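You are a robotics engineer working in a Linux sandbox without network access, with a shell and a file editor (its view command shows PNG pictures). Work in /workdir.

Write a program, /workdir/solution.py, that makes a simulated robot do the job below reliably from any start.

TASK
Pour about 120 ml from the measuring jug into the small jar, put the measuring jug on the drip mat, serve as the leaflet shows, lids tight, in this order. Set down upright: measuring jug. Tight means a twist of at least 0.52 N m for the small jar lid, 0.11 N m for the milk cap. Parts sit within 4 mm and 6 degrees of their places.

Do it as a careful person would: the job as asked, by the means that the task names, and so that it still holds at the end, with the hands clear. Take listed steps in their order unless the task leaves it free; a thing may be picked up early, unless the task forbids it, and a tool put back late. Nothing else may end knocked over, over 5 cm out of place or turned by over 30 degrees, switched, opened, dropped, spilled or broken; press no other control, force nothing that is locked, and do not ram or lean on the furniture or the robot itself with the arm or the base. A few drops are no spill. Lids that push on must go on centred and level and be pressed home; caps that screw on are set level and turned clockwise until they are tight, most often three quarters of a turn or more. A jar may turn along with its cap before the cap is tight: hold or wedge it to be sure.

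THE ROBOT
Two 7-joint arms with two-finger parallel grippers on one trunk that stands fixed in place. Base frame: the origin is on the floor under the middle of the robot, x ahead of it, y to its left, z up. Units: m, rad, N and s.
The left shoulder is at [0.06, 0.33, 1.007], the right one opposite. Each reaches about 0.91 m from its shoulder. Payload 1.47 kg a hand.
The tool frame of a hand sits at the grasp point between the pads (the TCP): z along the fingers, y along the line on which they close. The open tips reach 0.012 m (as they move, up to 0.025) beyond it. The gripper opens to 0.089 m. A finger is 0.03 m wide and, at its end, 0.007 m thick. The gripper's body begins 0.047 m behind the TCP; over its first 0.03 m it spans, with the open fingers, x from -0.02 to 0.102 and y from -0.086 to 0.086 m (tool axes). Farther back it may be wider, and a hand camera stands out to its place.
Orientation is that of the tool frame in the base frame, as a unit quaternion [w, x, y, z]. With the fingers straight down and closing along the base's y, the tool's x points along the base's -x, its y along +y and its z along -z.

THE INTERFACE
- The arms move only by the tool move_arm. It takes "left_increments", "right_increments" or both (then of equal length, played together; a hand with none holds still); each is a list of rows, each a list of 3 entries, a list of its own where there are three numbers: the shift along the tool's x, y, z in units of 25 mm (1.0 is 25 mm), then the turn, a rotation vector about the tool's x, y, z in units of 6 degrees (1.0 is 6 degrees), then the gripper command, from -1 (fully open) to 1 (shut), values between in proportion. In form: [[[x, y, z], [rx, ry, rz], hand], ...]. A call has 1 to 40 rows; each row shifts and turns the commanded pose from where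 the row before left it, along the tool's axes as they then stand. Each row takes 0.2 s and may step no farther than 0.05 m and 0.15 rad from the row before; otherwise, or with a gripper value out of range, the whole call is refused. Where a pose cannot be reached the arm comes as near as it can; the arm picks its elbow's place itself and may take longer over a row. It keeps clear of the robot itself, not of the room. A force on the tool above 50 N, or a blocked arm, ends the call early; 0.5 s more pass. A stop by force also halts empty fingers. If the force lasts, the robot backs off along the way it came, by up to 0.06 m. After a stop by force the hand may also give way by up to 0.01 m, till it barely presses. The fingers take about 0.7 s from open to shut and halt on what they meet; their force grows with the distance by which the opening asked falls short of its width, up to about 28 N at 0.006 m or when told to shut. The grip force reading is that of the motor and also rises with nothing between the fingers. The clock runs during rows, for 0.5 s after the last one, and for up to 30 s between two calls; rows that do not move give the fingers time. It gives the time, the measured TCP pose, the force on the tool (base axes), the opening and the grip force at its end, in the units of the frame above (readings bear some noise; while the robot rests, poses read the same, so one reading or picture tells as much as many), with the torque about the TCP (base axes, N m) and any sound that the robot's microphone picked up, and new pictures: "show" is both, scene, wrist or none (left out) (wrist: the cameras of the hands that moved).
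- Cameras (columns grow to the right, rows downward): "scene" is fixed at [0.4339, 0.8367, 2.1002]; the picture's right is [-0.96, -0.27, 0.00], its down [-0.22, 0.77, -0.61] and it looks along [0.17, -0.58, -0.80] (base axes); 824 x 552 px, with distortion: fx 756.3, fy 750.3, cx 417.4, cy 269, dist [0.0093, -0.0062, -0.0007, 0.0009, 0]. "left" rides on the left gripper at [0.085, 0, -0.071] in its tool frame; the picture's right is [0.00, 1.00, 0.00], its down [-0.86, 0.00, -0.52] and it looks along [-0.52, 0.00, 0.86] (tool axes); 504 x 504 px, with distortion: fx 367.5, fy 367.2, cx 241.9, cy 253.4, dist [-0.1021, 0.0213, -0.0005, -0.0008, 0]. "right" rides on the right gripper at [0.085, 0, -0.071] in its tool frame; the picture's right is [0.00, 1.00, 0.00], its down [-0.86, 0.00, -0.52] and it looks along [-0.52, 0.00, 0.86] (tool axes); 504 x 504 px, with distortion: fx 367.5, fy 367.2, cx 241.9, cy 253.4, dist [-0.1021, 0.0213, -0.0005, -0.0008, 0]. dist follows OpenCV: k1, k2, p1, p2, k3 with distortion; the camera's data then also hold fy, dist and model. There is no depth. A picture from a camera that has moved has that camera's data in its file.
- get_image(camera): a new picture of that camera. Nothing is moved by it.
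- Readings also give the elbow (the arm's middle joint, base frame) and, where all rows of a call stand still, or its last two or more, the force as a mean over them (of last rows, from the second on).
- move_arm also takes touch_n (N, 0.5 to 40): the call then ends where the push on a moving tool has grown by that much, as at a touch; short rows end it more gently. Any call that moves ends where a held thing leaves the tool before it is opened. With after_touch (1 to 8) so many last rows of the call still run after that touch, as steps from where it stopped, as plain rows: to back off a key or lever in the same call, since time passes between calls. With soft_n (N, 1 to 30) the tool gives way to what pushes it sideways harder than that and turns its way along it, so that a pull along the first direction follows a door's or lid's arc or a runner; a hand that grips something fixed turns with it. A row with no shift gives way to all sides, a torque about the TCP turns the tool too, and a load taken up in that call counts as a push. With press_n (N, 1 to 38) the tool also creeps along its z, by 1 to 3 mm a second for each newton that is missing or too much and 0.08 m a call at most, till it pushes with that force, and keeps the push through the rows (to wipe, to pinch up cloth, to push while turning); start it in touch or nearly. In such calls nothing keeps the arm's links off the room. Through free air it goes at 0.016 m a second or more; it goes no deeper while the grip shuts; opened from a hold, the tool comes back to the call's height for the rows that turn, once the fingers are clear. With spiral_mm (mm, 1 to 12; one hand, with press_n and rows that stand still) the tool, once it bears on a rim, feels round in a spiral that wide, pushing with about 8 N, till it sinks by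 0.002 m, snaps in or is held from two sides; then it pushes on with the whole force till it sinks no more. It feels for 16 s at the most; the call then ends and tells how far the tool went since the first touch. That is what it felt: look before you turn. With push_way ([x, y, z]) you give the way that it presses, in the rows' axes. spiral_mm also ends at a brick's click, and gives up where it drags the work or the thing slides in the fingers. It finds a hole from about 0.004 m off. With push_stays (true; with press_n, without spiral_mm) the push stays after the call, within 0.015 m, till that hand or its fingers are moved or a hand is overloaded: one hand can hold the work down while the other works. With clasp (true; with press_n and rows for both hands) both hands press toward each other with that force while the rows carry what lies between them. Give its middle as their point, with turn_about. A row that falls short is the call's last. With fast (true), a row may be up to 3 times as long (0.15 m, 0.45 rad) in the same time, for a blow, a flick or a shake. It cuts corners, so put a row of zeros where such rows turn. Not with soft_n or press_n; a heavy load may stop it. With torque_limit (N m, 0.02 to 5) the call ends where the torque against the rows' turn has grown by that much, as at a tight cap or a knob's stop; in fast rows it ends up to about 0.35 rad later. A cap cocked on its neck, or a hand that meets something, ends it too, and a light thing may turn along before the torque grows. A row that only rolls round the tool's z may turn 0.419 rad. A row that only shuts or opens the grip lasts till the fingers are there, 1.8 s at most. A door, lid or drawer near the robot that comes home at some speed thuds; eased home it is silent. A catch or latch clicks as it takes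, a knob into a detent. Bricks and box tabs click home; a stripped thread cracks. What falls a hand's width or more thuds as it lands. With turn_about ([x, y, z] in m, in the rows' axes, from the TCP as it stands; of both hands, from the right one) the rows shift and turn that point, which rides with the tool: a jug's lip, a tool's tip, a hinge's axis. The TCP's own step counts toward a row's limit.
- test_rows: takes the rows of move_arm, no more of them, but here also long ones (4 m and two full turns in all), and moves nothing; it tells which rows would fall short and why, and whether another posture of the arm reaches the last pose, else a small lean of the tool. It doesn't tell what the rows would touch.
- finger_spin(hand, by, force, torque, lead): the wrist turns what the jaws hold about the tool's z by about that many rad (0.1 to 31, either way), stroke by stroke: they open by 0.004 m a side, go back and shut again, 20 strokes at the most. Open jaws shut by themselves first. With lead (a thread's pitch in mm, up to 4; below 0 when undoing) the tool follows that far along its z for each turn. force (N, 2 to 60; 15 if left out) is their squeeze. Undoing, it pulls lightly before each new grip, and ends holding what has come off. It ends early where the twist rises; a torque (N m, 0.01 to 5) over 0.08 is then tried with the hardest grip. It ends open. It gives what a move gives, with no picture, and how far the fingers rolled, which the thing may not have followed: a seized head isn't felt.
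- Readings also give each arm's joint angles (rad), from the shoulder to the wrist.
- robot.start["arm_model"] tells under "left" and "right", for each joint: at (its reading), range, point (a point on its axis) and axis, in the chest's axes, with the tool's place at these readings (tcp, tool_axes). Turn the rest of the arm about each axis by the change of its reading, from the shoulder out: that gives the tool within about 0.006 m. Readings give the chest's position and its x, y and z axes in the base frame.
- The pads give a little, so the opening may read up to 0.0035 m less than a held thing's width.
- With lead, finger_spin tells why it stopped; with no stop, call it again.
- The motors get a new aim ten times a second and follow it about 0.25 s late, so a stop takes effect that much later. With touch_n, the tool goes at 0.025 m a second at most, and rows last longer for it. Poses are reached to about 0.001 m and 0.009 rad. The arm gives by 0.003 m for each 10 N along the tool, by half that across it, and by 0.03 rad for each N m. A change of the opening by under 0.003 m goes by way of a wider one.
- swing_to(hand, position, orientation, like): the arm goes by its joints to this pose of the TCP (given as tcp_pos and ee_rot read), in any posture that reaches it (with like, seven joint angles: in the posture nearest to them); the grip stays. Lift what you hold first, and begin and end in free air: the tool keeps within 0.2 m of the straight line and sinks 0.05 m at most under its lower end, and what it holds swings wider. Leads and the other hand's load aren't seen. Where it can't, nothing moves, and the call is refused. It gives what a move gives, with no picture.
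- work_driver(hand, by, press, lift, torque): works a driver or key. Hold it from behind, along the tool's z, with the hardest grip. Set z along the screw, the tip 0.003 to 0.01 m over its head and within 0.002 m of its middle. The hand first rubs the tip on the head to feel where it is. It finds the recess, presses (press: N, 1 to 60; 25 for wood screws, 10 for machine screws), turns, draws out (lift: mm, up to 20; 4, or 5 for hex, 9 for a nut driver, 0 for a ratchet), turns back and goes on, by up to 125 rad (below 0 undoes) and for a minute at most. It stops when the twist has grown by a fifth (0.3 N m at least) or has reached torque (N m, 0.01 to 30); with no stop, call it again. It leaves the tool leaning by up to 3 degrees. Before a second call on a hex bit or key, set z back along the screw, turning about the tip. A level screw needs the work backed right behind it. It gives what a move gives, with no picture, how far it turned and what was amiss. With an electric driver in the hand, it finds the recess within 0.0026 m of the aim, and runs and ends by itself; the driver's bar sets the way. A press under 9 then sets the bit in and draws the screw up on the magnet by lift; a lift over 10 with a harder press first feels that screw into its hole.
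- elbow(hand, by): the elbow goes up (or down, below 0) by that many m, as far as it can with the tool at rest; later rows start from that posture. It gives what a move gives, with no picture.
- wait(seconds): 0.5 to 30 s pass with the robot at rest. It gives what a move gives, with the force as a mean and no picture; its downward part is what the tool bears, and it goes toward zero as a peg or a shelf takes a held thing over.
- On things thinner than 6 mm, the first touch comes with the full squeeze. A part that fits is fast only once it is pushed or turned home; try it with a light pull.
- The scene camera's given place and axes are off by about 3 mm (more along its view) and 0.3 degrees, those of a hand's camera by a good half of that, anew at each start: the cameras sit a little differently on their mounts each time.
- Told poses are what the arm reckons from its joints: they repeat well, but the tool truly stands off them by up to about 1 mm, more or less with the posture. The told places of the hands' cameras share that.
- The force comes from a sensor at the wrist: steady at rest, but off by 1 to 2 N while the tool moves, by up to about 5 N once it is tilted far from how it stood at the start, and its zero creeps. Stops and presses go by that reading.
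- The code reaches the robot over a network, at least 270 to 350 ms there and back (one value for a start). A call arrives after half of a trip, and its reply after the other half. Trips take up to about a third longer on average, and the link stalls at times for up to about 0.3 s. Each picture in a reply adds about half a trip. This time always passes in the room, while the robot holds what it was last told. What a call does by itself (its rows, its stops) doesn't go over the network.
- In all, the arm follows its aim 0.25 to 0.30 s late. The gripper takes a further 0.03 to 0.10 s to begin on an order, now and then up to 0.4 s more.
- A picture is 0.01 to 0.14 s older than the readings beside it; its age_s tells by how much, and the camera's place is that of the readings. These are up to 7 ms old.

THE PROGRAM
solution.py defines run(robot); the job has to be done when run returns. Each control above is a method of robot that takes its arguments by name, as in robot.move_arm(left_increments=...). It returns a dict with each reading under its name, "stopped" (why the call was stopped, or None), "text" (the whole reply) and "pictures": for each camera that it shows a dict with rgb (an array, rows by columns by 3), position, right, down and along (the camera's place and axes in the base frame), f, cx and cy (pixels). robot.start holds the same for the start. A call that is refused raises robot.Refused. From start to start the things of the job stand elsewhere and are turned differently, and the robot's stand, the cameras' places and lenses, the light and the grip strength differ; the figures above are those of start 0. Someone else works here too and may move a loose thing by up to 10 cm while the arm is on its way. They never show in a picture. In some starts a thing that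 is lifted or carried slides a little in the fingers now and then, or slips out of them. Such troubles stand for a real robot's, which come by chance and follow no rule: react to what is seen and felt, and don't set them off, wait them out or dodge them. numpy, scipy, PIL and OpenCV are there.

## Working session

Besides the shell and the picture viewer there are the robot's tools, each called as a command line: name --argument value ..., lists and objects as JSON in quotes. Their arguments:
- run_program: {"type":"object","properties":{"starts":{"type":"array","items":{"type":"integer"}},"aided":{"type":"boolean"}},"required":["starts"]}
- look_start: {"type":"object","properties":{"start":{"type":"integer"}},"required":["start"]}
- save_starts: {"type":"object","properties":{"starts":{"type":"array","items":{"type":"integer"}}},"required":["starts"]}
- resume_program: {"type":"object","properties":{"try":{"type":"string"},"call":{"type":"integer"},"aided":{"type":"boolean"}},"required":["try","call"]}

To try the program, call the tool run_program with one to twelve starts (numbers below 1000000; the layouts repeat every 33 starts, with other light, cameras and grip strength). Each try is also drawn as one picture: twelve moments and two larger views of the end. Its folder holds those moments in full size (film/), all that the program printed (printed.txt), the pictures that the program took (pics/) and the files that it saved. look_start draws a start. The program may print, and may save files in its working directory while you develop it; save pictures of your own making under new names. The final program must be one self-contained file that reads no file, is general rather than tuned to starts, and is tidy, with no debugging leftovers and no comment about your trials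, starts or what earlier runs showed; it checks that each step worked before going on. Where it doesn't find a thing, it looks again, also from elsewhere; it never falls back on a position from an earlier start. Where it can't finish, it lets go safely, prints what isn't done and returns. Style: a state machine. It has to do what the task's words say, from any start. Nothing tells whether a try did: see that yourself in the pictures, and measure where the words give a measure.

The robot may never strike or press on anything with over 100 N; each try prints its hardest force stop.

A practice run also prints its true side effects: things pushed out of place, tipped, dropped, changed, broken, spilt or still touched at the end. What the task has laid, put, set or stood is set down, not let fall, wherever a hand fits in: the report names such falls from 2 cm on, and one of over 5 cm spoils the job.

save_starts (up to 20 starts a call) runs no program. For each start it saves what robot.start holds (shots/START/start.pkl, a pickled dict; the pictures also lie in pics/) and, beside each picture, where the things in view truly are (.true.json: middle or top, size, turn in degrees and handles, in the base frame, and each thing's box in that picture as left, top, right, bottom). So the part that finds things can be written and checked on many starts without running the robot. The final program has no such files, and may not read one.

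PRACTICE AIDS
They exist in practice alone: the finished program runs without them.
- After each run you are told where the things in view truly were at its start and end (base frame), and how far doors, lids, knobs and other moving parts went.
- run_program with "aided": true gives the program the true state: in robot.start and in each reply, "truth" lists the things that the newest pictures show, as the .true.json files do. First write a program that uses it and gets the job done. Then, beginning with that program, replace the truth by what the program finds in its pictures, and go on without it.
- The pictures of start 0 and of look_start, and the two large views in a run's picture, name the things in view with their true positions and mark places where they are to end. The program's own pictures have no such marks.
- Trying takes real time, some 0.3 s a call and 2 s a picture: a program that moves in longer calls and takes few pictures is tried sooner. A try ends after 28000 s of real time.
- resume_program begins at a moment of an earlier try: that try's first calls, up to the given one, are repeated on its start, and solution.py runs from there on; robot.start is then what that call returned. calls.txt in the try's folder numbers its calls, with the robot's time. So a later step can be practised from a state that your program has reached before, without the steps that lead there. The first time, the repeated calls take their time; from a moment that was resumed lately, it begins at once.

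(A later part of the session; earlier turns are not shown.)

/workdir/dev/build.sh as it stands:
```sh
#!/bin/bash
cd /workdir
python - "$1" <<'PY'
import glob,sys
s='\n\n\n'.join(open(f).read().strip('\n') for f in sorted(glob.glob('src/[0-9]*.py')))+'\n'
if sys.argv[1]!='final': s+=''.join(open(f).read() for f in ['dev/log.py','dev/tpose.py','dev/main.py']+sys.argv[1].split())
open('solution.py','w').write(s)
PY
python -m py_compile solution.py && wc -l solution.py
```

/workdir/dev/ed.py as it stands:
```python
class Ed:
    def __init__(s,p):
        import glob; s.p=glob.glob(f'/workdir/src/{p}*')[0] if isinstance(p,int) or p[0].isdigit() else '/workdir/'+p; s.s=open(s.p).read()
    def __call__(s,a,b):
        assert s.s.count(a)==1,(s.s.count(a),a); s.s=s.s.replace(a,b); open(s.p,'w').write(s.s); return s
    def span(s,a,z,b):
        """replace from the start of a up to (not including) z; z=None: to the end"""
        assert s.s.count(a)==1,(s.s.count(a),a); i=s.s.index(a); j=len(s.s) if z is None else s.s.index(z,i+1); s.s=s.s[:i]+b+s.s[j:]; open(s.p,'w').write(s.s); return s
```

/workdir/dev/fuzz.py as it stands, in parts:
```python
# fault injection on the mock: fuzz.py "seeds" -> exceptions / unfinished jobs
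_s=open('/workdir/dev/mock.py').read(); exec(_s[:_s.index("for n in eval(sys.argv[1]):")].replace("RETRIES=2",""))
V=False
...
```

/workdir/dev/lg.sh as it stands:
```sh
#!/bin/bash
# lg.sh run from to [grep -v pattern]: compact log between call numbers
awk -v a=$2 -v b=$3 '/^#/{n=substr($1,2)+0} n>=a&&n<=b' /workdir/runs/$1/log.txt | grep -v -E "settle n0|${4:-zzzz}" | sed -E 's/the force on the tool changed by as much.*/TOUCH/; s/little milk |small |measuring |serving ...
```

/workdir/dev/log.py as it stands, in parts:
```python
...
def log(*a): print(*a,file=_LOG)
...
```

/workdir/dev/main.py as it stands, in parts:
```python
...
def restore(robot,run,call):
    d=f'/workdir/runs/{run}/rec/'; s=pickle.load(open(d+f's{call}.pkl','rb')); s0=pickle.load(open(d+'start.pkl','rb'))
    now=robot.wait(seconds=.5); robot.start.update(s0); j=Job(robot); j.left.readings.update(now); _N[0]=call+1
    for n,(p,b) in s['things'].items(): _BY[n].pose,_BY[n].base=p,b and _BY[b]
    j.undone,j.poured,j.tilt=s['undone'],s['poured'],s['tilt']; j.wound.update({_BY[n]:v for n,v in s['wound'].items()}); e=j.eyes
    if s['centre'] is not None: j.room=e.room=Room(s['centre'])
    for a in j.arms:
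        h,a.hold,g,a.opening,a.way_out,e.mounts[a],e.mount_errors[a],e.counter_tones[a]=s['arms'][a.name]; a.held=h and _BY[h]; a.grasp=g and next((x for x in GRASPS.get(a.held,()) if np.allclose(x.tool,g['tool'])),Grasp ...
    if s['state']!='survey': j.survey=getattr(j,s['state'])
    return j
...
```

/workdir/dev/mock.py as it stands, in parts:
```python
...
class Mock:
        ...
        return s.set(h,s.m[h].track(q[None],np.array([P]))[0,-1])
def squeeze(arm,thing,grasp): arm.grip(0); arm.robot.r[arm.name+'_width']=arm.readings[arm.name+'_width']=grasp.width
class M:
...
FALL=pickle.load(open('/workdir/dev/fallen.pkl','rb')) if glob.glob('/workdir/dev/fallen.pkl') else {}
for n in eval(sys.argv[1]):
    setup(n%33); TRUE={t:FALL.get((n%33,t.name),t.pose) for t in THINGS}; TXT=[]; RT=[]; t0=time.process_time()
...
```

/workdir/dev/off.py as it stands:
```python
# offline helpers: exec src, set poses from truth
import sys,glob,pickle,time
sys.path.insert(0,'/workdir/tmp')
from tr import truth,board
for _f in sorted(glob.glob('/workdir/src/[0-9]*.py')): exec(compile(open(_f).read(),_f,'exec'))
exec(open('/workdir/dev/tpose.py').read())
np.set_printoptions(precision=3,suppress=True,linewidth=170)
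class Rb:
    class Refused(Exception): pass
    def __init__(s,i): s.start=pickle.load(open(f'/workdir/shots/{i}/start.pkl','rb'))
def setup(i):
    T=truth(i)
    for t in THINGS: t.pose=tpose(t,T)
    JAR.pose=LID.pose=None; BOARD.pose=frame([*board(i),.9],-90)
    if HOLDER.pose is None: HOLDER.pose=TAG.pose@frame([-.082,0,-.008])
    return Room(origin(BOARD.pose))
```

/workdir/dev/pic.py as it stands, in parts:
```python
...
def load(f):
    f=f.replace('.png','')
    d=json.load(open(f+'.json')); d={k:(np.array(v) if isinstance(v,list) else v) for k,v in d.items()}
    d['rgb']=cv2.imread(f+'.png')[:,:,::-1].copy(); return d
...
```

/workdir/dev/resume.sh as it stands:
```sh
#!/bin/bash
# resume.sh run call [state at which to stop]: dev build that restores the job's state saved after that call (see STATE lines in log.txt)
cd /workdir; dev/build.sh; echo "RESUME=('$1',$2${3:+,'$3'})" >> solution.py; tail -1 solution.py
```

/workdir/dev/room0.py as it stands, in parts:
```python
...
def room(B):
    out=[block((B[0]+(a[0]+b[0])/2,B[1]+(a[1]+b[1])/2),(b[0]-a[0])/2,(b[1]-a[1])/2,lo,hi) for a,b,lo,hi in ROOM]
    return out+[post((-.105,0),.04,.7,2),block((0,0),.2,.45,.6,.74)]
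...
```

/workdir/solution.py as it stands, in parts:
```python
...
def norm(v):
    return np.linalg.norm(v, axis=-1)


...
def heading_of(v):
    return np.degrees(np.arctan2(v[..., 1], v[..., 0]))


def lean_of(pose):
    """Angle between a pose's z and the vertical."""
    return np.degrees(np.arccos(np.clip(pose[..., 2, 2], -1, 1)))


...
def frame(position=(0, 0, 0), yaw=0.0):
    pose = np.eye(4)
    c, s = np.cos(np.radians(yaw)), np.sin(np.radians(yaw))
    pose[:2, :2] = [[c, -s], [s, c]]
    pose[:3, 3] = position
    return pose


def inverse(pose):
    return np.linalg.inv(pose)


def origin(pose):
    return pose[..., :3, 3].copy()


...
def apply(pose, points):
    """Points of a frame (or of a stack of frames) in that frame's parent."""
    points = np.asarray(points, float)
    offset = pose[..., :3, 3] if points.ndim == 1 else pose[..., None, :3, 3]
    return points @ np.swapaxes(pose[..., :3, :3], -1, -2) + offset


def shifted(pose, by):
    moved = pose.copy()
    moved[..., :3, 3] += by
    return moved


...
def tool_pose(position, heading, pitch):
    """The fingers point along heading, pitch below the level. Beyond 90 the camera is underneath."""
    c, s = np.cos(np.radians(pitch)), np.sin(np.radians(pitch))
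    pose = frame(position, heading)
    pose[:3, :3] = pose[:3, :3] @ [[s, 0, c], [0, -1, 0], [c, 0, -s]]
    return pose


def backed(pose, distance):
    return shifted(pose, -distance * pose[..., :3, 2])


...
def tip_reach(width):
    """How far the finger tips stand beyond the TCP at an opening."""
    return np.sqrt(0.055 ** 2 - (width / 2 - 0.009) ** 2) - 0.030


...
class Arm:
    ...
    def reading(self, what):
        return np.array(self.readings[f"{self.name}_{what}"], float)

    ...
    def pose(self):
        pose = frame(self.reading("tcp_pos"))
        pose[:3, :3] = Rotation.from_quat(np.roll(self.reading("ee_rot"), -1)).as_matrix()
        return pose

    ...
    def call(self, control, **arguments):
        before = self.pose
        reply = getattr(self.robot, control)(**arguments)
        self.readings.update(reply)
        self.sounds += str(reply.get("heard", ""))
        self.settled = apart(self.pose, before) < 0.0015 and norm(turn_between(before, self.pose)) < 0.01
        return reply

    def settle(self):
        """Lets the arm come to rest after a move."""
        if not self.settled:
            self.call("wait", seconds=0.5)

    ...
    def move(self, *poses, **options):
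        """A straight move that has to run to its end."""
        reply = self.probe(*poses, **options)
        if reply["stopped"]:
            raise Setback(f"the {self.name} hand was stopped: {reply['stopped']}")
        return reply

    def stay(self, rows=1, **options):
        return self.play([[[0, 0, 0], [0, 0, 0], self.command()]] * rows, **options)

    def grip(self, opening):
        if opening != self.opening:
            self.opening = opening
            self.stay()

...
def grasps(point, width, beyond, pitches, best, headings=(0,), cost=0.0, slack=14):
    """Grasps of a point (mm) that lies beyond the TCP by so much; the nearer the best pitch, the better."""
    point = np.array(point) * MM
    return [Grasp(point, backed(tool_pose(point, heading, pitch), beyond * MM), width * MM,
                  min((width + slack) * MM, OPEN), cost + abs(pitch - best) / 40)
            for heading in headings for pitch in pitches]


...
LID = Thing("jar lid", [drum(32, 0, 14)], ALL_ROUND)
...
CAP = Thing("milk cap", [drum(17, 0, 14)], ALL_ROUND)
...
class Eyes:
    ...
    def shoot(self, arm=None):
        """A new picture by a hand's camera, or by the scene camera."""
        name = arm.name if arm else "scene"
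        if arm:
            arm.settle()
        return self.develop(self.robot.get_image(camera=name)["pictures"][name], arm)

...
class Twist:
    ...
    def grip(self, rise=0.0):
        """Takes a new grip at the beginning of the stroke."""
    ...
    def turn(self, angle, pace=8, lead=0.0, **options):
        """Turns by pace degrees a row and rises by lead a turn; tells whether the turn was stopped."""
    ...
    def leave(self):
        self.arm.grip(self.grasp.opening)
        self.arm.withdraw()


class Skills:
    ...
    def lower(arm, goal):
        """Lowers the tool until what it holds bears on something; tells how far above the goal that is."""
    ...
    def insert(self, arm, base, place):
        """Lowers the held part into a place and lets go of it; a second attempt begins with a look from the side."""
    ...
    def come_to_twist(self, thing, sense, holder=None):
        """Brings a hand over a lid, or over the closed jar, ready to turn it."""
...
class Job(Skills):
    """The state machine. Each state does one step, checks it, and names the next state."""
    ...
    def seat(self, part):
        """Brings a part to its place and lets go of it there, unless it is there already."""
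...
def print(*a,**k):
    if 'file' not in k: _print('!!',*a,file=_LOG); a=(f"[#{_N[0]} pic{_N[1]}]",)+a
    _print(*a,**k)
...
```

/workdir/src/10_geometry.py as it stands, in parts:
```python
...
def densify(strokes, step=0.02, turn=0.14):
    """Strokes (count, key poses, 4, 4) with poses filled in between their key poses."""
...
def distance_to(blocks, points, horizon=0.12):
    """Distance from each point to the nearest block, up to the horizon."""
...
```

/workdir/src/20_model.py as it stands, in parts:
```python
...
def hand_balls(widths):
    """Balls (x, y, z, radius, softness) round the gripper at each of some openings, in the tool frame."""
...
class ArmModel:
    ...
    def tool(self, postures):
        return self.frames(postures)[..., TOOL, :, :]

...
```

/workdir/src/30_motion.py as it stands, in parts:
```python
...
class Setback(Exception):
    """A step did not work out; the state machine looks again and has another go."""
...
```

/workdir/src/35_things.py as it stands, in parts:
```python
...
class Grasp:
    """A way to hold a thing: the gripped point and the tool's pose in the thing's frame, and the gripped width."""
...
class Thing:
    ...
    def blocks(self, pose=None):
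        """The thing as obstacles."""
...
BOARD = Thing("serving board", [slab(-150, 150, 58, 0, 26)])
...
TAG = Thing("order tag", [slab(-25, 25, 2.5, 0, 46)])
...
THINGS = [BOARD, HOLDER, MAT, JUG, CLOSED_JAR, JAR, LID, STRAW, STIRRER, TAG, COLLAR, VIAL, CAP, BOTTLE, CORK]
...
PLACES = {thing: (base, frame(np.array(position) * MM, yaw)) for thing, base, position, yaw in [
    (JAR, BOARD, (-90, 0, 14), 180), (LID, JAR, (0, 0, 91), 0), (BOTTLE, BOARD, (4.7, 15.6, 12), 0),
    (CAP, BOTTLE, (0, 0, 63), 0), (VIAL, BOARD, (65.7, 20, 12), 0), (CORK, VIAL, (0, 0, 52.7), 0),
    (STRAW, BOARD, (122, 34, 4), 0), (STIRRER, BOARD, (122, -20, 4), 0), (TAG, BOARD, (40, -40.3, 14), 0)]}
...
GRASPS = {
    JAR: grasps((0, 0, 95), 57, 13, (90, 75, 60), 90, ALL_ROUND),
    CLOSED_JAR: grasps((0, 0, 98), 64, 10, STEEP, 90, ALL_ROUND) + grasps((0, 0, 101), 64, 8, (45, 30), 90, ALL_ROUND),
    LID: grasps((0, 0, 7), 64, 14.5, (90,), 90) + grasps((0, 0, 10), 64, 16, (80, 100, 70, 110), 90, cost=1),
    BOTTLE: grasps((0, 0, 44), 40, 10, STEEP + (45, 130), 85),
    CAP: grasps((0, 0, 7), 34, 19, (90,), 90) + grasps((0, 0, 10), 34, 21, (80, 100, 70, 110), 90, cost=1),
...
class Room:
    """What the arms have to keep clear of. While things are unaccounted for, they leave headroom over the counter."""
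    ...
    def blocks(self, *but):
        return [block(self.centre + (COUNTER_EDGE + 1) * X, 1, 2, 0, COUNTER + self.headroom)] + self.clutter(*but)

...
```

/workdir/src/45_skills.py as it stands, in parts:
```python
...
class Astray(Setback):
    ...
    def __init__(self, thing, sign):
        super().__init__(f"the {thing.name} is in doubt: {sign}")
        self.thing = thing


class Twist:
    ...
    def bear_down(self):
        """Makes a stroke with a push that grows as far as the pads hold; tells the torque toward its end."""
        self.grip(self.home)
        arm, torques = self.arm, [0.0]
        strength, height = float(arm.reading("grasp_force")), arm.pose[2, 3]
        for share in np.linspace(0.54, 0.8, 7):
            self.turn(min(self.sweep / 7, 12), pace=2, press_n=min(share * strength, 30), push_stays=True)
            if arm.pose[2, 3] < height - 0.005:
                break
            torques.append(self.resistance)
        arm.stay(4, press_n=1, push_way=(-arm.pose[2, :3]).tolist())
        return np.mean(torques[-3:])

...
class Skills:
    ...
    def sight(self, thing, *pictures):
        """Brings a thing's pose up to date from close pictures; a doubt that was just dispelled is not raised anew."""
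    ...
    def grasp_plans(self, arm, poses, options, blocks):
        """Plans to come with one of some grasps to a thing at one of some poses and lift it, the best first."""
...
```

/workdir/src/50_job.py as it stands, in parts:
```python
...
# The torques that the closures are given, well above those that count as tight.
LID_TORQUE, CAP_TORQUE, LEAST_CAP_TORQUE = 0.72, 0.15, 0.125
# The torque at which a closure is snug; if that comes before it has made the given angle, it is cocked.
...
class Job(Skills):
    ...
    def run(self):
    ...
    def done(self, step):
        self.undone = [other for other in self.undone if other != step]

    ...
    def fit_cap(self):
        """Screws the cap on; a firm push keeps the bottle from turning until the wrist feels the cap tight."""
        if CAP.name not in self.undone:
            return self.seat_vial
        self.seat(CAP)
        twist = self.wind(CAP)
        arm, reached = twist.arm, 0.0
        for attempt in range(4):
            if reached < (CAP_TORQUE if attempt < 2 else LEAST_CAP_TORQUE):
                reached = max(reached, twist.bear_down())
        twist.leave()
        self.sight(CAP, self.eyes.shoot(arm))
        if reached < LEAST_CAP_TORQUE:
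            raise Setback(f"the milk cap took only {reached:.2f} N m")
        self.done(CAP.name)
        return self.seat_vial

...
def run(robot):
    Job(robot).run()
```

```bash
cd /workdir && grep -h "" /dev/null; for d in runs/01[2348]* runs/022*; do grep -H "^!!" $d/log.txt | grep -i "left the tool\|slipped\|swung\|shut to" | head -4 | sed 's#runs/##; s#/log.txt:!!##; s/stopped in row . (.* hand)//; s/; the commanded.*//; s/is in doubt//' | cut -c1-120; done | grep -v "^013" ; dev/lg.sh 022_start201 506 522 | cut -c1-260; dev/lg.sh 022_start219 428 443 | cut -c1-260
```

```text
012_start22 stage_jar: the right hand was stopped: : the held thing left the tool
014_start135 fit_cork: the left hand was stopped: : the held thing left the tool
014_start135 fit_cork: the right hand was stopped: : the held thing left the tool
014_start137 tighten_lid: the closed jar : the fingers shut to 0 mm
014_start137 tighten_lid: the closed jar : the fingers shut to 0 mm
014_start137 tighten_lid: the closed jar : the fingers shut to 0 mm
014_start137 tighten_lid: the closed jar : the fingers shut to 0 mm
014_start141 fit_cap: the milk cap : the fingers shut to 0 mm
014_start152 stage_jug: the measuring jug has swung in the fingers
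014_start152 take_jug: the measuring jug has swung in the fingers
014_start152 seat_jar: the left hand was stopped: : the held thing left the tool
014_start152 tighten_lid: the closed jar : the fingers shut to 0 mm
014_start154 pour: the measuring jug has swung in the fingers
014_start154 pour: the measuring jug has swung in the fingers
014_start154 pour: the measuring jug slipped out of the fingers
018_start137 fit_cork: the cork has swung in the fingers
018_start151 fit_cork: the cork : the fingers shut to 0 mm
018_start152 seat_straw: the straw slipped out of the fingers
018_start154 seat_vial: the left arm was stopped on its way: stopped (left hand): the held thing left the tool
018_start186 seat_jar: the left hand was stopped: : the held thing left the tool
022_start198 take_jug: the measuring jug has swung in the fingers
022_start201 fit_cork: the cork : the fingers shut to 0 mm
022_start206 stage_jar: the right arm was stopped on its way: stopped (right hand): the held thing left the tool
022_start210 stage_jar: the right hand was stopped: : the held thing left the tool
022_start212 stage_jar: the right hand was stopped: : the held thing left the tool
022_start212 pour: the measuring jug has swung in the fingers
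022_start212 seat_tag: the order tag has swung in the fingers
022_start219 fit_cork: the cork : the fingers shut to 0 mm

#507 1035.0 l travel/glide/move n5 [.6514,.1106,1.0795] [.3,.2,.1] [-.04,.04,.02] .0416 .0 y44.6 
#508 1036.9 l travel/<genexpr>/swing n0 [.4577,.1744,1.0259] [.1,.0,.1] [.01,.01,-.01] .0421 .1 y74.9 
#509 1039.0 l travel/glide/move n5 [.4581,.0899,.9919] [-.1,-.2,.0] [.03,-.01,.0] .0416 .0 y74.9 
#510 1040.7 l seize/close_on/grip n1 [.4581,.0903,.9919] [.0,-.1,.2] [.02,.0,.0] .0377 .0 y74.9 | P83l | TRACK cork l0.62 c0.44 n248 moved[.5 .2 -.] err(.7,.9,.6) lean0.0/0
#512 1042.4 l seize/close_on/move n1 [.4592,.0945,.9784] [.0,-.1,.1] [.01,.0,.0] .038 .1 y74.9 
#513 1045.3 l seize/close_on/reach_in n10 touch_n=7 [.4624,.1058,.9339] [.0,.0,.3] [.0,.0,.0] .0377 .1 y75.1 
#514 1046.8 l close_on/squeeze/grip n1 [.4623,.1058,.9339] [.2,-.2,.4] [.02,.03,.01] .0 18.6 y74.9 
!! fit_cork: the cork is in doubt: the fingers shut to 0 mm
#515 1048.3 l recover/free_hands/grip n1 [.4623,.1057,.9339] [.2,-.1,.4] [.01,.03,.01] .02 .0 y74.9 
#516 1050.6 l free_hands/withdraw/move n7 [.4577,.0901,.9917] [.5,.1,.2] [-.01,.06,.01] .02 .0 y74.8 
#517 1052.2 l travel/glide/move n3 [.4317,.1068,1.0234] [.3,.0,.1] [.01,.03,.01] .02 .0 y74.8 
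#518 1053.8 l travel/<genexpr>/swing n0 [.4123,.2014,1.146] [.1,.1,.1] [.0,.01,.0] .02 .1 y120.1 
#519 1055.5 l locate/look_at/grip n1 [.4123,.2012,1.1465] [-.1,.1,.3] [-.01,-.03,-.01] .0889 .1 y119.9 | P84l | FIND cork 1p q0.55 h1 [.483 .027 .9] err(.6,.5,.5) lean0.0/0 cpu1.1
#521 1060.1 l travel/<genexpr>/swing n0 [.3865,.0261,.9573] [.4,.7,-.2] [-.04,-.01,-.08] .0889 .1 y-.5 | P85l | FIND cork 2p q0.73 h1 [.483 .026 .9] err(.7,-.0,.4) lean0.0/0 cpu0.4
STATE fit_cork after call 523
 | P71l | TRACK vial l0.72 c0.23 n484 moved[.4 .2 .1] err(.8,-.6,.1) lean0.0/0
STATE fit_cork after call 429
#430 830.4 l travel/<genexpr>/swing n0 [.4137,.2004,.9929] [.4,.5,-.3] [-.07,.06,.02] .0417 .1 y-105.2 
#431 832.0 l seize/close_on/grip n1 [.4139,.2013,.9928] [.3,.3,-.3] [-.05,.04,.0] .0374 .1 y-105.2 | P72l | TRACK cork l0.63 c0.66 n245 moved[-.3 -.1 -.] err(.4,.4,.6) lean0.0/0
#433 833.6 l seize/close_on/move n1 [.4131,.1955,.9783] [.2,.1,-.3] [-.01,.03,.0] .0374 .0 y-105.2 
#434 836.4 l seize/close_on/reach_in n10 touch_n=7 [.4093,.1862,.9339] [.2,.2,-.2] [-.04,.03,.01] .0374 .0 y-105.3 
#435 837.9 l close_on/squeeze/grip n1 [.4096,.1865,.9341] [.4,.1,-.1] [-.01,.05,.0] .0 22.4 y-105.2 
!! fit_cork: the cork is in doubt: the fingers shut to 0 mm
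#436 839.4 l recover/free_hands/grip n1 [.4096,.1865,.9341] [.4,.1,.0] [.0,.05,.0] .0199 .1 y-105.2 
#437 842.2 l free_hands/withdraw/move n6 [.4135,.2002,.9912] [.4,.2,-.4] [-.05,.06,.0] .0199 .2 y-105.2 
#438 843.9 l travel/glide/move n3 [.3839,.2112,1.0236] [.3,.1,-.5] [-.02,.05,.01] .0199 .0 y-105.2 
#439 846.2 l travel/<genexpr>/swing n0 [.3257,.3242,1.1082] [-.5,2.1,-1.7] [-.28,-.16,-.1] .0199 .1 y-60.1 
#440 847.8 l locate/look_at/grip n1 [.3257,.3242,1.1081] [-.5,2.2,-1.5] [-.26,-.15,-.11] .0889 .1 y-60.1 | P73l | FIND cork 1p q0.62 h1 [.44 .09 .9] err(.4,.3,.5) lean0.0/0 cpu1.4
#442 852.2 l travel/<genexpr>/swing n0 [.3977,.0782,1.008] [-.4,.0,-.6] [-.02,-.07,-.01] .0889 .0 y-165.1 | P74l | FIND cork 2p q0.72 h1 [.44 .091 .9] err(.4,.6,.5) lean0.0/0 cpu0.5
STATE fit_cork after call 444
```

```bash
cd /workdir && grep -n "self.start = " -B3 -A2 src/45_skills.py; grep "reach_in" runs/022_start222/log.txt | grep "grip/reach_in" | cut -c1-120 | sed -n '1,3p;8,22p'; grep STATE runs/022_start222/log.txt | tail -9
```

```text
80-    def __init__(self, arm, thing, plan, centre):
81-        self.arm, self.thing, self.grasp, self.centre = arm, thing, plan.grasp, centre
82-        self.sense, self.sweep = np.sign(plan.sweep), abs(plan.sweep)
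83:        self.start = shifted(plan.stroke[1], centre - origin(plan.stroke[1] @ inverse(plan.grasp.tool)))
84-        self.idle = self.home = 0.0
85-
#65 137.9 r open_jar/grip/reach_in n6 touch_n=7 [0.4252,0.091,1.0097] [-0.3,-0.1,0.2] [0.0,-0.05,0.0] 0.0775 0.0 y-0.1  
#77 156.7 r open_jar/grip/reach_in n2 touch_n=7 [0.4247,0.0907,1.0201] [-0.1,0.0,0.1] [0.0,-0.02,0.0] 0.078 0.1 y0.3  
#83 168.2 r open_jar/grip/reach_in n1 touch_n=7 [0.425,0.0908,1.0208] [-0.2,0.2,0.0] [-0.03,-0.05,0.0] 0.078 0.0 y0.0  
#403 779.0 l wind/grip/reach_in n3 touch_n=7 [0.6817,0.1253,1.0055] [0.6,-0.2,0.9] [0.03,0.08,0.0] 0.0475 0.1 y59.8  
#409 799.0 l wind/grip/reach_in n3 touch_n=7 [0.6813,0.1254,1.0047] [0.5,0.3,0.3] [-0.04,0.06,0.0] 0.0475 0.1 y60.3  
#415 813.3 l bear_down/grip/reach_in n1 touch_n=7 [0.682,0.1256,1.0025] [0.5,0.1,0.7] [-0.02,0.07,0.0] 0.0485 0.1 y60.3 
#428 837.6 l bear_down/grip/reach_in n1 touch_n=7 [0.6812,0.1254,1.0023] [0.5,-0.1,0.7] [-0.01,0.07,0.0] 0.048 0.0 y60.3
#441 862.4 l bear_down/grip/reach_in n1 touch_n=7 [0.6812,0.1258,1.0018] [0.5,0.1,0.2] [-0.02,0.07,0.0] 0.048 0.1 y60.2 
#453 884.9 l bear_down/grip/reach_in n2 touch_n=7 [0.6811,0.126,1.0024] [1.1,-0.1,0.3] [0.01,0.16,0.0] 0.0475 0.1 y59.7 
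#472 916.9 l wind/grip/reach_in n7 touch_n=7 [0.6821,0.1249,1.0012] [0.8,-0.1,0.4] [0.01,0.12,0.01] 0.0475 0.0 y29.9  
#478 924.7 l bear_down/grip/reach_in n1 touch_n=7 [0.6808,0.1244,1.0023] [0.8,-0.3,0.2] [0.04,0.11,0.01] 0.048 0.0 y30.1
STATE seat_bottle after call 344
STATE fit_cap after call 364
STATE fit_cap after call 466
STATE seat_vial after call 491
STATE fit_cork after call 516
STATE seat_straw after call 540
STATE seat_stirrer after call 561
STATE seat_tag after call 585
STATE inspect after call 607
```

```bash
cd /workdir && cat > tmp/e.py <<'EOF'
import sys; sys.path.insert(0,'/workdir/dev')
from ed import Ed
e=Ed(35)
e.span('TWISTS = {','\n# The fixed things','''TWISTS = {LID: grasps((0, 0, 14), 64, 5, (90,), 90) + grasps((0, 0, 14), 64, 6, (80, 70, 60), 90, cost=2)
          + grasps((0, 0, 18), 64, 5, (45, 30), 90, cost=2),
          CAP: grasps((0, 0, 14), 34, 13, (90,), 90) + grasps((0, 0, 14), 34, 14, (80, 70, 60), 90, cost=2)}
''')
e=Ed(45)
e('''        self.start = shifted(plan.stroke[1], centre - origin(plan.stroke[1] @ inverse(plan.grasp.tool)))
''','''        self.start = shifted(plan.stroke[1], centre - plan.centre + SINKING * Z)
''')
e('''        seat = frame(centre - lid.height / 2 * Z)
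''','''        seat = frame(centre - (lid.height / 2 + SINKING) * Z)
''')
e('plan.grasp, plan.sweep = options[plan.index][0], sense * sweep','plan.grasp, plan.sweep, plan.centre = options[plan.index][0], sense * sweep, centre')
e('''# Where a part is tried''','''# A hand that winds a lid down needs this much room under it.
SINKING = 0.007
# Where a part is tried''')
EOF
python tmp/e.py; dev/resume.sh 022_start222 491; cat >> solution.py <<'EOF'
def exp(j):
    tw=j.come_to_twist(CAP,-1); arm=tw.arm; top=apply(CAP.pose,CAP.height*Z); h=heading_of(tw.start[:3,0]); print('lean',lean_of(tw.start),tw.sweep)
    for pitch,w,F in (90,.016,36),(90,.022,36),(90,.008,36),(90,.02,25),(80,.02,36),(65,.02,36):
        p=backed(tool_pose(top,h,pitch),tip_reach(w))
        if pitch<90: p=shifted(p,.0155*p[:3,0])
        arm.move(shifted(p,.012*Z)); arm.grip(w); arm.settle(); tw.start=p
        z=[]
        for i in range(4): arm.call('wait',seconds=.5); z.append(tw.resistance)
        tw.idle+=np.mean(z); f0=arm.reading('force')
        s=j.lower(arm,p); arm.stay(8,press_n=F,push_way=(-arm.pose[2,:3]).tolist(),push_stays=True); out=[]
        for i in range(5):
            st=tw.turn(8,pace=2,press_n=F,push_stays=True); f=arm.reading('force')-f0; out.append(f'{f[2]:.0f}/{norm(f[:2]):.0f}:{tw.resistance*100:.0f}'+'S'*st)
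        for i in range(2): arm.call('wait',seconds=.5); out.append(f'w{tw.resistance*100:.0f}')
        wd=arm.width; dz=arm.pose[2,3]-p[2,3]
        arm.stay(5,press_n=1,push_way=(-arm.pose[2,:3]).tolist()); arm.move(shifted(arm.pose,.012*Z)); j.eyes.shoot(arm)
        print(pitch,w,F,f'touch{s*1000:.1f} dz{dz*1000:.1f} w{wd}',np.round(z,2),*out,[(_TR[n].get('turned',_TR[n].get('turn')),_TR[n].get('yaw')) for n in('little milk bottle','milk cap')])
    arm.move(shifted(arm.pose,.04*Z))
Job.seat_vial=exp
EOF
cat dev/tpose.py
```

```text
2806 solution.py
RESUME=('022_start222',491)
TNAME={'closed jar':'small jar','jar lid':'small jar lid','milk bottle':'little milk bottle','cork':'vial cork','straw':'steel straw','stirrer':'wooden stirrer'}
def tpose(th,T):
    t=T.get(TNAME.get(th.name,th.name))
    if t is None: return None
    c=np.array(t['centre'],float)
    if th in(JUG,JAR,CLOSED_JAR): c=c-(.016 if th is JUG else .0158)*direction(t['yaw'])
    p=frame(c,t['yaw'])
    if t['tilt']>8: p=turned(p,p[:3,1],t['tilt'])
    return backed(p,(JAR if th is CLOSED_JAR else th).height/2)
```

resume_program --try "022_start222" --call 491 --aided true

```text
start 222: the program ran to its end; ended at 1574 s after 384 calls; force stops 0; side effects: none; picture: runs/023_start222/film.png
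truly, at the start (base frame, m): measuring jug middle [0.845, 0.1, 0.961], turned 40.0 degrees; small jar middle [0.543, -0.307, 0.951], turned 135.0 degrees; drip mat middle [0.625, -0.101, 0.903], turned -90.0 degrees; little milk bottle middle [0.511, 0.2, 0.945], turned -11.0 degrees; syrup vial middle [0.4, 0.017, 0.931], turned -88.0 degrees; steel straw middle [0.503, 0.041, 0.988], turned -93.0 degrees; wooden stirrer middle [0.501, 0.001, 0.983], turned -93.0 degrees; order tag middle [0.507, 0.123, 0.931], turned -93.0 degrees; small jar lid middle [0.554, -0.319, 0.998], turned 135.0 degrees; milk cap middle [0.623, 0.355, 0.907], turned -11.0 degrees; vial cork middle [0.571, 0.054, 0.91], turned 169.0 degrees; pump collar middle [0.46, -0.1, 0.909], turned -84.0 degrees; garnish holder middle [0.51, 0.205, 0.915], turned -93.0 degrees
truly, at the end (base frame, m): measuring jug middle [0.62, -0.084, 0.965], turned 105.0 degrees; small jar middle [0.67, 0.236, 0.965], turned 88.0 degrees; drip mat middle [0.625, -0.101, 0.903], turned -90.0 degrees; little milk bottle middle [0.686, 0.125, 0.949], turned 84.0 degrees; syrup vial middle [0.4, 0.017, 0.931], turned -88.0 degrees; steel straw middle [0.503, 0.041, 0.988], turned -93.0 degrees; wooden stirrer middle [0.501, 0.001, 0.983], turned -93.0 degrees; order tag middle [0.507, 0.123, 0.931], turned -93.0 degrees; small jar lid middle [0.67, 0.22, 1.012], turned -100.0 degrees; milk cap middle [0.686, 0.125, 0.982], turned -112.0 degrees; vial cork middle [0.571, 0.054, 0.91], turned 169.0 degrees
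truly, parts that move: blender speed dial turns from 0 (shut) to 120 (open) degrees: 0 at the start, 0 to 0 on the way, 0 at the end; pulse key slides from 0 (shut) to 2 (open) mm: -0 at the start, -0 to -0 on the way, -0 at the end; frothing disc turns from 0 (shut) to 360 (open) degrees: 0 at the start, 0 to 0 on the way, 0 at the end; drive coupling turns from 0 (shut) to 360 (open) degrees: 0 at the start, 0 to 0 on the way, 0 at the end; waffle heat dial turns from 0 (shut) to 210 (open) degrees: 0 at the start, 0 to 0 on the way, 0 at the end; waffle iron lid turns from 0 (shut) to 86 (open) degrees: -0 at the start, -0 to -0 on the way, -0 at the end; top counter unit drawer slides from 0 (shut) to 475 (open) mm: 0 at the start, 0 to 0 on the way, 0 at the end; second counter unit drawer slides from 0 (shut) to 475 (open) mm: 0 at the start, 0 to 0 on the way, 0 at the end
ow the measured one
[#519 pic2] lean 180.0 200
[#538 pic3] 90 0.016 36 touch0.8 dz-3.1 w0.0192 [0.01 0.   0.01 0.  ] 35/2:15 35/1:16 36/4:15 36/4:14 36/4:13 w3 w1 [(None, -112.0), (None, 51.0)]
[#558 pic4] 90 0.022 36 touch1.0 dz-2.6 w0.0245 [-0.01 -0.01 -0.01 -0.01] 35/5:18 36/4:18 35/2:17 35/1:15 35/1:15 w1 w-0 [(None, -122.0), (None, 41.0)]
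[#577 pic5] 90 0.008 36 touch0.9 dz0.2 w0.0084 [-0. -0. -0. -0.] 35/5:13 36/3:18 36/2:17 35/2:14 35/4:10 w7 w3 [(None, -132.0), (None, 31.0)]
[#594 pic5] exp: the left hand was stopped: stopped in row 1 (left hand): the held thing left the tool; the commanded pose is now the measured one
[#599 pic6] lean 180.0 200
[#616 pic6] exp: the left hand was stopped: stopped in row 1 (left hand): the held thing left the tool; the commanded pose is now the measured one
[#647 pic13] lean 180.0 200
[#664 pic13] exp: the left hand was stopped: stopped in row 1 (left hand): the held thing left the tool; the commanded pose is now the measured one
[#669 pic14] lean 180.0 200
[#686 pic14] exp: the left hand was stopped: stopped in row 1 (left hand): the held thing left the tool; the commanded pose is now the measured one
[#691 pic15] lean 180.0 200
[#708 pic15] exp: the left hand was stopped: stopped in row 1 (left hand): the held thing left the tool; the commanded pose is now the measured one
[#736 pic22] lean 180.0 200
[#753 pic22] exp: the left hand was stopped: stopped in row 1 (left hand): the held thing left the tool; the commanded pose is now the measured one
[#758 pic23] lean 180.0 200
[#777 pic24] 90 0.016 36 touch0.2 dz-1.0 w0.0163 [-0. -0. -0. -0.] 35/5:15 34/4:15 35/6:18 35/6:11 37/8:10 w5 w2 [(None, 142.0), (None, -54.0)]
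[#796 pic25] 90 0.022 36 touch0.4 dz-1.6 w0.0235 [0.01 0.   0.   0.  ] 35/4:18 35/4:18 35/4:9 35/4:5 35/5:15 w6 w3 [(None, 132.0), (None, -64.0)]
[#815 pic26] 90 0.008 36 touch0.4 dz-0.2 w0.0079 [ 0.01 -0.   -0.   -0.  ] 36/6:11 36/5:12 35/5:17 35/6:14 36/7:24 w3 w0 [(None, 123.0), (None, -73.0)]
[#834 pic27] 90 0.02 25 touch0.4 dz-0.9 w0.0211 [0.01 0.01 0.01 0.01] 24/2:11 24/2:10 25/2:12 24/3:18 24/3:18 w2 w-0 [(None, 107.0), (None, -89.0)]
[#853 pic28] 80 0.02 36 touch-0.9 dz-3.4 w0.0192 [-0.01 -0.01 -0.   -0.  ] 35/6:14 37/4:2 35/3:13 35/1:15 35/1:14 w0 w-2 [(None, 97.0), (None, -99.0)]
[#872 pic29] 65 0.02 36 touch-3.0 dz-5.0 w0.0216 [ 0.    0.   -0.01  0.  ] 35/1:15 35/0:12 34/2:3 35/2:16 35/4:13 w2 w2 [(None, 84.0), (None, -112.0)]
[#875 pic29] Not done: syrup vial, cork, straw, stirrer, order tag
```

```bash
cd /workdir && dev/lg.sh 022_start222 403 416 | cut -c1-170; dev/resume.sh 022_start222 364; cat >> solution.py <<'EOF'
def exp(j):
    j.entries[j.fit_cap]=99
    j.seat(CAP); tw=j.come_to_twist(CAP,-1); arm=tw.arm
    def rel():
        j.eyes.shoot(arm); b,c=(_TR[n] for n in('little milk bottle','milk cap')); return f"b{b['yaw']:.0f} rel{(c['yaw']-b['yaw'])%360:.0f} z{c['centre'][2]}"
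    print(rel()); tot=0
    for k,(ang,F) in enumerate([(200,4),(100,4),(60,4),(60,4),(60,4),(60,4),(50,7),(50,10),(50,13),(50,16),(50,19),(50,22)]):
        arm.grip(tw.grasp.opening); tw.grip(-min(tot/360*.003,.0035)); tot+=ang; f0=arm.reading('force'); out=[]
        for i in range(3):
            tw.turn(ang/3,pace=2 if ang<70 else 6,press_n=F,push_stays=True); f=arm.reading('force')-f0; out.append(f'{f[2]:.0f}:{tw.resistance*100:.0f}')
        arm.stay(4,press_n=1,push_way=(-arm.pose[2,:3]).tolist()); print(ang,F,*out,rel())
    tw.leave()
exp.__name__='fit_cap'
Job.fit_cap=exp
EOF
```

```text
#403 779.0 l wind/grip/reach_in n3 touch_n=7 [.6817,.1253,1.0055] [.6,-.2,.9] [.03,.08,.0] .0475 .1 y59.8 
#404 781.0 l grip/squeeze/grip n1 [.6813,.1253,1.0061] [.7,-.3,.5] [.03,.09,.0] .0324 27.9 y59.8 
#405 788.4 l fit_cap/wind/turn n25 press_n=12 torque_limit=.08 [.6815,.1242,1.0043] [-3.0,-.2,11.8] [-.01,.24,.01] .0324 27.5 y-140.1 
#406 790.1 l wind/grip/grip n1 [.6814,.1242,1.0045] [.5,-.1,.5] [.02,.08,.0] .0475 .2 y-140.2 
#407 796.2 l wind/grip/turn n26 [.6815,.1275,.9944] [.4,-.3,.7] [.03,.06,.0] .0475 .1 y60.3 
#409 799.0 l wind/grip/reach_in n3 touch_n=7 [.6813,.1254,1.0047] [.5,.3,.3] [-.04,.06,.0] .0475 .1 y60.3 
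#410 800.2 l grip/squeeze/grip n1 [.6814,.1254,1.0042] [.5,.1,.6] [-.03,.04,.0] .0331 27.9 y60.3 
#411 805.4 l fit_cap/wind/turn n25 press_n=12 torque_limit=.08 [.6818,.1237,1.0027] [.2,.7,1.3] [.07,.0,.0] .0331 27.4 y-70.7 the torque grew by the amount asked; the com
#412 806.7 l bear_down/grip/grip n1 [.6818,.1236,1.0027] [.2,.2,.6] [-.03,.02,.0] .0485 .0 y-70.7 
#413 810.9 l bear_down/grip/turn n17 [.6828,.1269,1.0014] [.6,.0,.5] [.01,.07,.01] .0485 .1 y60.0 
#415 813.3 l bear_down/grip/reach_in n1 touch_n=7 [.682,.1256,1.0025] [.5,.1,.7] [-.02,.07,.0] .0485 .1 y60.3 
#416 814.7 l grip/squeeze/grip n1 [.6819,.1255,1.0026] [.2,.1,1.0] [-.03,.05,.0] .0329 27.5 y60.3 
2806 solution.py
RESUME=('022_start222',364)
```

resume_program --try "022_start222" --call 364 --aided true

```text
start 222: the program ran to its end; ended at 987 s after 158 calls; force stops 0; side effects: none; picture: runs/024_start222/film.png
truly, at the start (base frame, m): measuring jug middle [0.845, 0.1, 0.961], turned 40.0 degrees; small jar middle [0.543, -0.307, 0.951], turned 135.0 degrees; drip mat middle [0.625, -0.101, 0.903], turned -90.0 degrees; little milk bottle middle [0.511, 0.2, 0.945], turned -11.0 degrees; syrup vial middle [0.4, 0.017, 0.931], turned -88.0 degrees; steel straw middle [0.503, 0.041, 0.988], turned -93.0 degrees; wooden stirrer middle [0.501, 0.001, 0.983], turned -93.0 degrees; order tag middle [0.507, 0.123, 0.931], turned -93.0 degrees; small jar lid middle [0.554, -0.319, 0.998], turned 135.0 degrees; milk cap middle [0.623, 0.355, 0.907], turned -11.0 degrees; vial cork middle [0.571, 0.054, 0.91], turned 169.0 degrees; pump collar middle [0.46, -0.1, 0.909], turned -84.0 degrees; garnish holder middle [0.51, 0.205, 0.915], turned -93.0 degrees
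truly, at the end (base frame, m): measuring jug middle [0.62, -0.084, 0.965], turned 105.0 degrees; small jar middle [0.665, 0.236, 0.965], turned 89.0 degrees; drip mat middle [0.625, -0.101, 0.903], turned -90.0 degrees; little milk bottle middle [0.68, 0.125, 0.949], turned 12.0 degrees; syrup vial middle [0.4, 0.017, 0.931], turned -88.0 degrees; steel straw middle [0.503, 0.041, 0.988], turned -93.0 degrees; wooden stirrer middle [0.501, 0.001, 0.983], turned -93.0 degrees; order tag middle [0.507, 0.123, 0.931], turned -93.0 degrees; small jar lid middle [0.664, 0.22, 1.012], turned -100.0 degrees; milk cap middle [0.68, 0.125, 0.982], turned 176.0 degrees; vial cork middle [0.571, 0.054, 0.91], turned 169.0 degrees
truly, parts that move: blender speed dial turns from 0 (shut) to 120 (open) degrees: 0 at the start, 0 to 0 on the way, 0 at the end; pulse key slides from 0 (shut) to 2 (open) mm: -0 at the start, -0 to -0 on the way, -0 at the end; frothing disc turns from 0 (shut) to 360 (open) degrees: 0 at the start, 0 to 0 on the way, 0 at the end; drive coupling turns from 0 (shut) to 360 (open) degrees: 0 at the start, 0 to 0 on the way, 0 at the end; waffle heat dial turns from 0 (shut) to 210 (open) degrees: 0 at the start, 0 to 0 on the way, 0 at the end; waffle iron lid turns from 0 (shut) to 86 (open) degrees: -0 at the start, -0 to -0 on the way, -0 at the end; top counter unit drawer slides from 0 (shut) to 475 (open) mm: 0 at the start, 0 to 0 on the way, 0 at the end; second counter unit drawer slides from 0 (shut) to 475 (open) mm: 0 at the start, 0 to 0 on the way, 0 at the end
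[#399 pic6] b-69 rel343 z0.987
[#406 pic7] 200 4 4:3 4:2 3:3 b-72 rel146 z0.986
[#416 pic8] 100 4 3:1 3:2 3:3 b-92 rel66 z0.984
[#426 pic9] 60 4 3:2 4:1 4:2 b-102 rel16 z0.984
[#436 pic10] 60 4 3:3 4:3 4:3 b-109 rel323 z0.984
[#446 pic11] 60 4 3:2 3:3 4:3 b-112 rel266 z0.983
[#456 pic12] 60 4 4:2 4:0 3:1 b-120 rel214 z0.983
[#466 pic13] 50 7 6:1 6:3 7:2 b-141 rel186 z0.982
[#476 pic14] 50 10 10:5 10:7 9:10 b177 rel178 z0.982
[#486 pic15] 50 13 13:6 13:7 12:5 b129 rel177 z0.982
[#496 pic16] 50 16 15:8 16:11 15:11 b93 rel171 z0.982
[#507 pic17] 50 19 18:16 17:11 17:12 b61 rel163 z0.982
[#518 pic18] 50 22 22:14 21:16 23:13 b12 rel164 z0.982
[#522 pic18] Not done: milk cap, syrup vial, cork, straw, stirrer, order tag
```

```bash
cd /workdir && cat > dev/rel.py <<'EOF'
# true relative turn of cap on bottle and lid on jar (seat at ~517 deg for the cap; .11 Nm ~532; .155 ~540)
import re,glob,sys,pickle,numpy as np
for d in sorted(glob.glob('/workdir/runs/'+sys.argv[1])):
    R=[pickle.load(open(f,'rb')) for f in sorted(glob.glob(d+'/rec/[0-9]*.pkl'))]; out=[]
    for c,b in ('milk cap','little milk bottle'),('small jar lid','small jar'):
        seq=[]
        for r in R:
            T=r['truth']
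            if c in T and b in T and np.hypot(*(np.subtract(T[c]['centre'],T[b]['centre'])[:2]))<.02 and T[c]['centre'][2]-T[b]['centre'][2]<(.04 if 'cap' in c else .054) and T[b]['centre'][2]>(.947 if 'cap' in c else .96):
                v=round((T[c]['yaw']-T[b]['yaw'])%360)
                if not seq or seq[-1]!=v: seq.append(v)
        out.append([(seq[0]-v)%360 for v in seq[1:]])
    w=[l for l in open(d+'/log.txt') if 'fit_cap/wind/turn' in l]
    print(d[-12:-9],d[-3:],'cap',[v+360*(v>20) for v in out[0]],'lid',out[1],'wind strokes',len(w),'stops',sum('torque grew' in l for l in w),'bear',sum('bear_down/grip/reach_in' in l for l in open(d+'/log.txt')))
EOF
python dev/rel.py '01[48]*'; python dev/rel.py '02[12]*'
```

```text
014 133 cap [540] lid [3, 197, 210] wind strokes 3 stops 1 bear 2
014 135 cap [541] lid [281, 113, 127] wind strokes 5 stops 1 bear 1
014 137 cap [] lid [220, 52, 327, 256, 183, 109, 48, 348, 283] wind strokes 0 stops 0 bear 0
014 138 cap [540] lid [333, 164, 182] wind strokes 3 stops 1 bear 2
014 141 cap [541] lid [318, 150, 149, 150, 164] wind strokes 5 stops 1 bear 1
014 146 cap [540] lid [304, 136, 150, 149] wind strokes 5 stops 1 bear 2
014 151 cap [] lid [10, 201, 215] wind strokes 0 stops 0 bear 0
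014 152 cap [] lid [73, 264, 180, 108, 34, 318, 241, 165, 85] wind strokes 0 stops 0 bear 0
014 154 cap [] lid [] wind strokes 0 stops 0 bear 0
014 159 cap [539] lid [2, 195, 210] wind strokes 4 stops 2 bear 6
014 160 cap [] lid [213, 45, 59, 58] wind strokes 0 stops 0 bear 0
014 162 cap [540] lid [344, 176, 177, 189] wind strokes 3 stops 1 bear 2
018 137 cap [538] lid [307, 139, 154] wind strokes 3 stops 1 bear 1
018 151 cap [540] lid [31, 225, 224, 238, 237] wind strokes 3 stops 1 bear 2
018 152 cap [540] lid [323, 155, 159, 169, 170] wind strokes 3 stops 1 bear 1
018 154 cap [540] lid [206, 36, 37, 36, 52] wind strokes 3 stops 1 bear 1
018 160 cap [540] lid [241, 75, 74, 87] wind strokes 5 stops 1 bear 1
018 173 cap [540] lid [315, 146, 161] wind strokes 5 stops 1 bear 1
018 178 cap [537] lid [4, 197, 199, 210] wind strokes 3 stops 1 bear 1
018 181 cap [540] lid [32, 225, 226, 238, 239] wind strokes 5 stops 1 bear 2
018 183 cap [540] lid [14, 208, 221, 220, 221] wind strokes 3 stops 1 bear 1
018 186 cap [] lid [] wind strokes 0 stops 0 bear 0
018 189 cap [540] lid [44, 234, 251] wind strokes 3 stops 1 bear 1
018 196 cap [539] lid [29, 221, 222, 221, 236, 235] wind strokes 3 stops 1 bear 1
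021 183 cap [540] lid [1] wind strokes 3 stops 1 bear 1
022 198 cap [540] lid [47, 239, 240, 252] wind strokes 9 stops 1 bear 2
022 201 cap [] lid [329, 160, 161, 175] wind strokes 5 stops 1 bear 2
022 206 cap [] lid [] wind strokes 0 stops 0 bear 0
022 210 cap [540] lid [29, 221, 222, 235, 234] wind strokes 3 stops 1 bear 2
022 212 cap [540] lid [259, 90, 92, 105] wind strokes 5 stops 1 bear 1
022 215 cap [539] lid [315, 146, 147, 146, 161] wind strokes 3 stops 1 bear 2
022 219 cap [540] lid [359, 190, 191, 205] wind strokes 3 stops 1 bear 1
022 222 cap [540] lid [344, 176, 188, 189] wind strokes 4 stops 2 bear 5
022 224 cap [540] lid [73, 264, 266, 280] wind strokes 3 stops 1 bear 1
022 226 cap [540] lid [260, 92, 93, 107] wind strokes 5 stops 1 bear 2
022 227 cap [540] lid [330, 163, 165, 176] wind strokes 5 stops 1 bear 1
022 230 cap [540] lid [241, 72, 74, 73, 87, 88] wind strokes 3 stops 1 bear 2
```

```bash
cd /workdir
cat > tmp/e.py <<'EOF'
import sys; sys.path.insert(0,'/workdir/dev')
from ed import Ed
e=Ed(45)
e('tells the torque toward its end.','tells the torques on the way.')
e('return np.mean(torques[-3:])','return torques')
e=Ed(50)
e('LID_TORQUE, CAP_TORQUE, LEAST_CAP_TORQUE = 0.72, 0.15, 0.125','LID_TORQUE, CAP_TORQUE, LEAST_CAP_TORQUE = 0.72, 0.155, 0.13')
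e.span('        arm, reached = twist.arm, 0.0','        self.done(CAP.name)','''        torques = [0.0]
        for enough in np.linspace(CAP_TORQUE, LEAST_CAP_TORQUE, 4):
            torques = sorted(torques + twist.bear_down())
            if torques[-2] >= enough:
                break
        twist.leave()
        self.sight(CAP, self.eyes.shoot(twist.arm))
        if torques[-2] < LEAST_CAP_TORQUE:
            raise Setback(f"the milk cap took only {torques[-2]:.2f} N m")
''')
e('until the wrist feels the cap tight.','until the wrist has twice felt it tight.')
EOF
python tmp/e.py; grep STATE runs/022_start198/log.txt | grep tag | head -2
cat > dev/st.py <<'EOF'
# offline: load(run,call) -> Job on the kinematic mock with the state saved at that STATE line
_s=open('/workdir/dev/mock.py').read(); exec(_s[:_s.index("for n in eval(sys.argv[1]):")]); V=False; TXT=[]
def load(run,call):
    d=f'/workdir/runs/{run}/'; s=pickle.load(open(d+f'rec/s{call}.pkl','rb')); BY={t.name:t for t in THINGS}; r=Mock(int(run.split('start')[1])); j=Job(r); n=0
    for l in open(d+'log.txt'):
        if l.startswith('PIC'): n=int(l.split()[1])
        if l.startswith('STATE') and l.split()[-1]==str(call): break
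    rd=pickle.load(open(d+f'rec/{n:03d}.pkl','rb'))['readings']; r.r.update(rd); j.left.readings.update(rd)
    for n,(p,b) in s['things'].items(): BY[n].pose,BY[n].base=p,b and BY[b]
    j.undone,j.poured,j.tilt,j.room=s['undone'],s['poured'],s['tilt'],Room(s['centre'])
    for a in j.arms:
        h,a.hold,g,a.opening,a.way_out=s['arms'][a.name][:5]; a.held=h and BY[h]; a.grasp=g and Grasp(**g)
    return j
EOF
cat > tmp/t.py <<'EOF'
exec(open('/workdir/dev/st.py').read())
J=load('022_start198',579); bl=J.room.blocks(TAG); T=BOARD.pose@PLACES[TAG][1]
pt=lambda g:round(np.degrees(np.arctan2(-g.tool[2,2],g.tool[2,0])))
for a in J.arms:
    for nm,p in ('pick',TAG.pose),('place',T): print(a.name,nm,[(pt(x.grasp),round(heading_of(x.stroke[1][:3,1])+90),round(x.cost,1)) for x in J.grasp_plans(a,[p],GRASPS[TAG],bl)])
hand=hand_balls([.019,.005])
for g in GRASPS[TAG]:
    o=[]
    for p in TAG.pose,T:
        t=p@g.tool; G=distance_to(bl,apply(densify(np.array([[backed(t,.06),t,shifted(t,.045*Z)]]))[0],hand[:,:3]))-hand[:,3]; o.append((round(G.min()*1000),int(G.min(0).argmin())))
    print(pt(g),round(heading_of(t[:3,1])+90),o)
EOF
python tmp/t.py | sed 's/np.float64//g'
```

```text
STATE stage_jar after call 25
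STATE seat_tag after call 579
left pick [(90, -90, (0.5)), (90, 90, (0.6)), (75, -90, (0.7)), (105, 90, (0.8)), (105, -90, (0.9)), (60, -90, (1.0)), (120, 90, (1.0)), (75, 90, (1.1)), (45, -90, (1.3)), (135, 90, (1.4))]
left place []
right pick [(90, 90, (0.7)), (75, 90, (0.7)), (90, -90, (0.8)), (105, -90, (0.9)), (60, 90, (1.0)), (120, -90, (1.1)), (45, 90, (1.3))]
right place []
90 270 [(14, 22), (-9, 4)]
75 270 [(12, 22), (-1, 21)]
105 270 [(12, 26), (-1, 5)]
60 270 [(10, 22), (-9, 21)]
120 270 [(10, 26), (-19, 1)]
45 270 [(8, 34), (-14, 7)]
135 270 [(-5, 4), (-31, 2)]
90 90 [(14, 14), (6, 7)]
75 90 [(12, 10), (-8, 7)]
105 90 [(12, 14), (-14, 4)]
60 90 [(10, 10), (-19, 1)]
120 90 [(10, 14), (-16, 4)]
45 90 [(8, 46), (-31, 3)]
135 90 [(8, 50), (-16, 4)]
```

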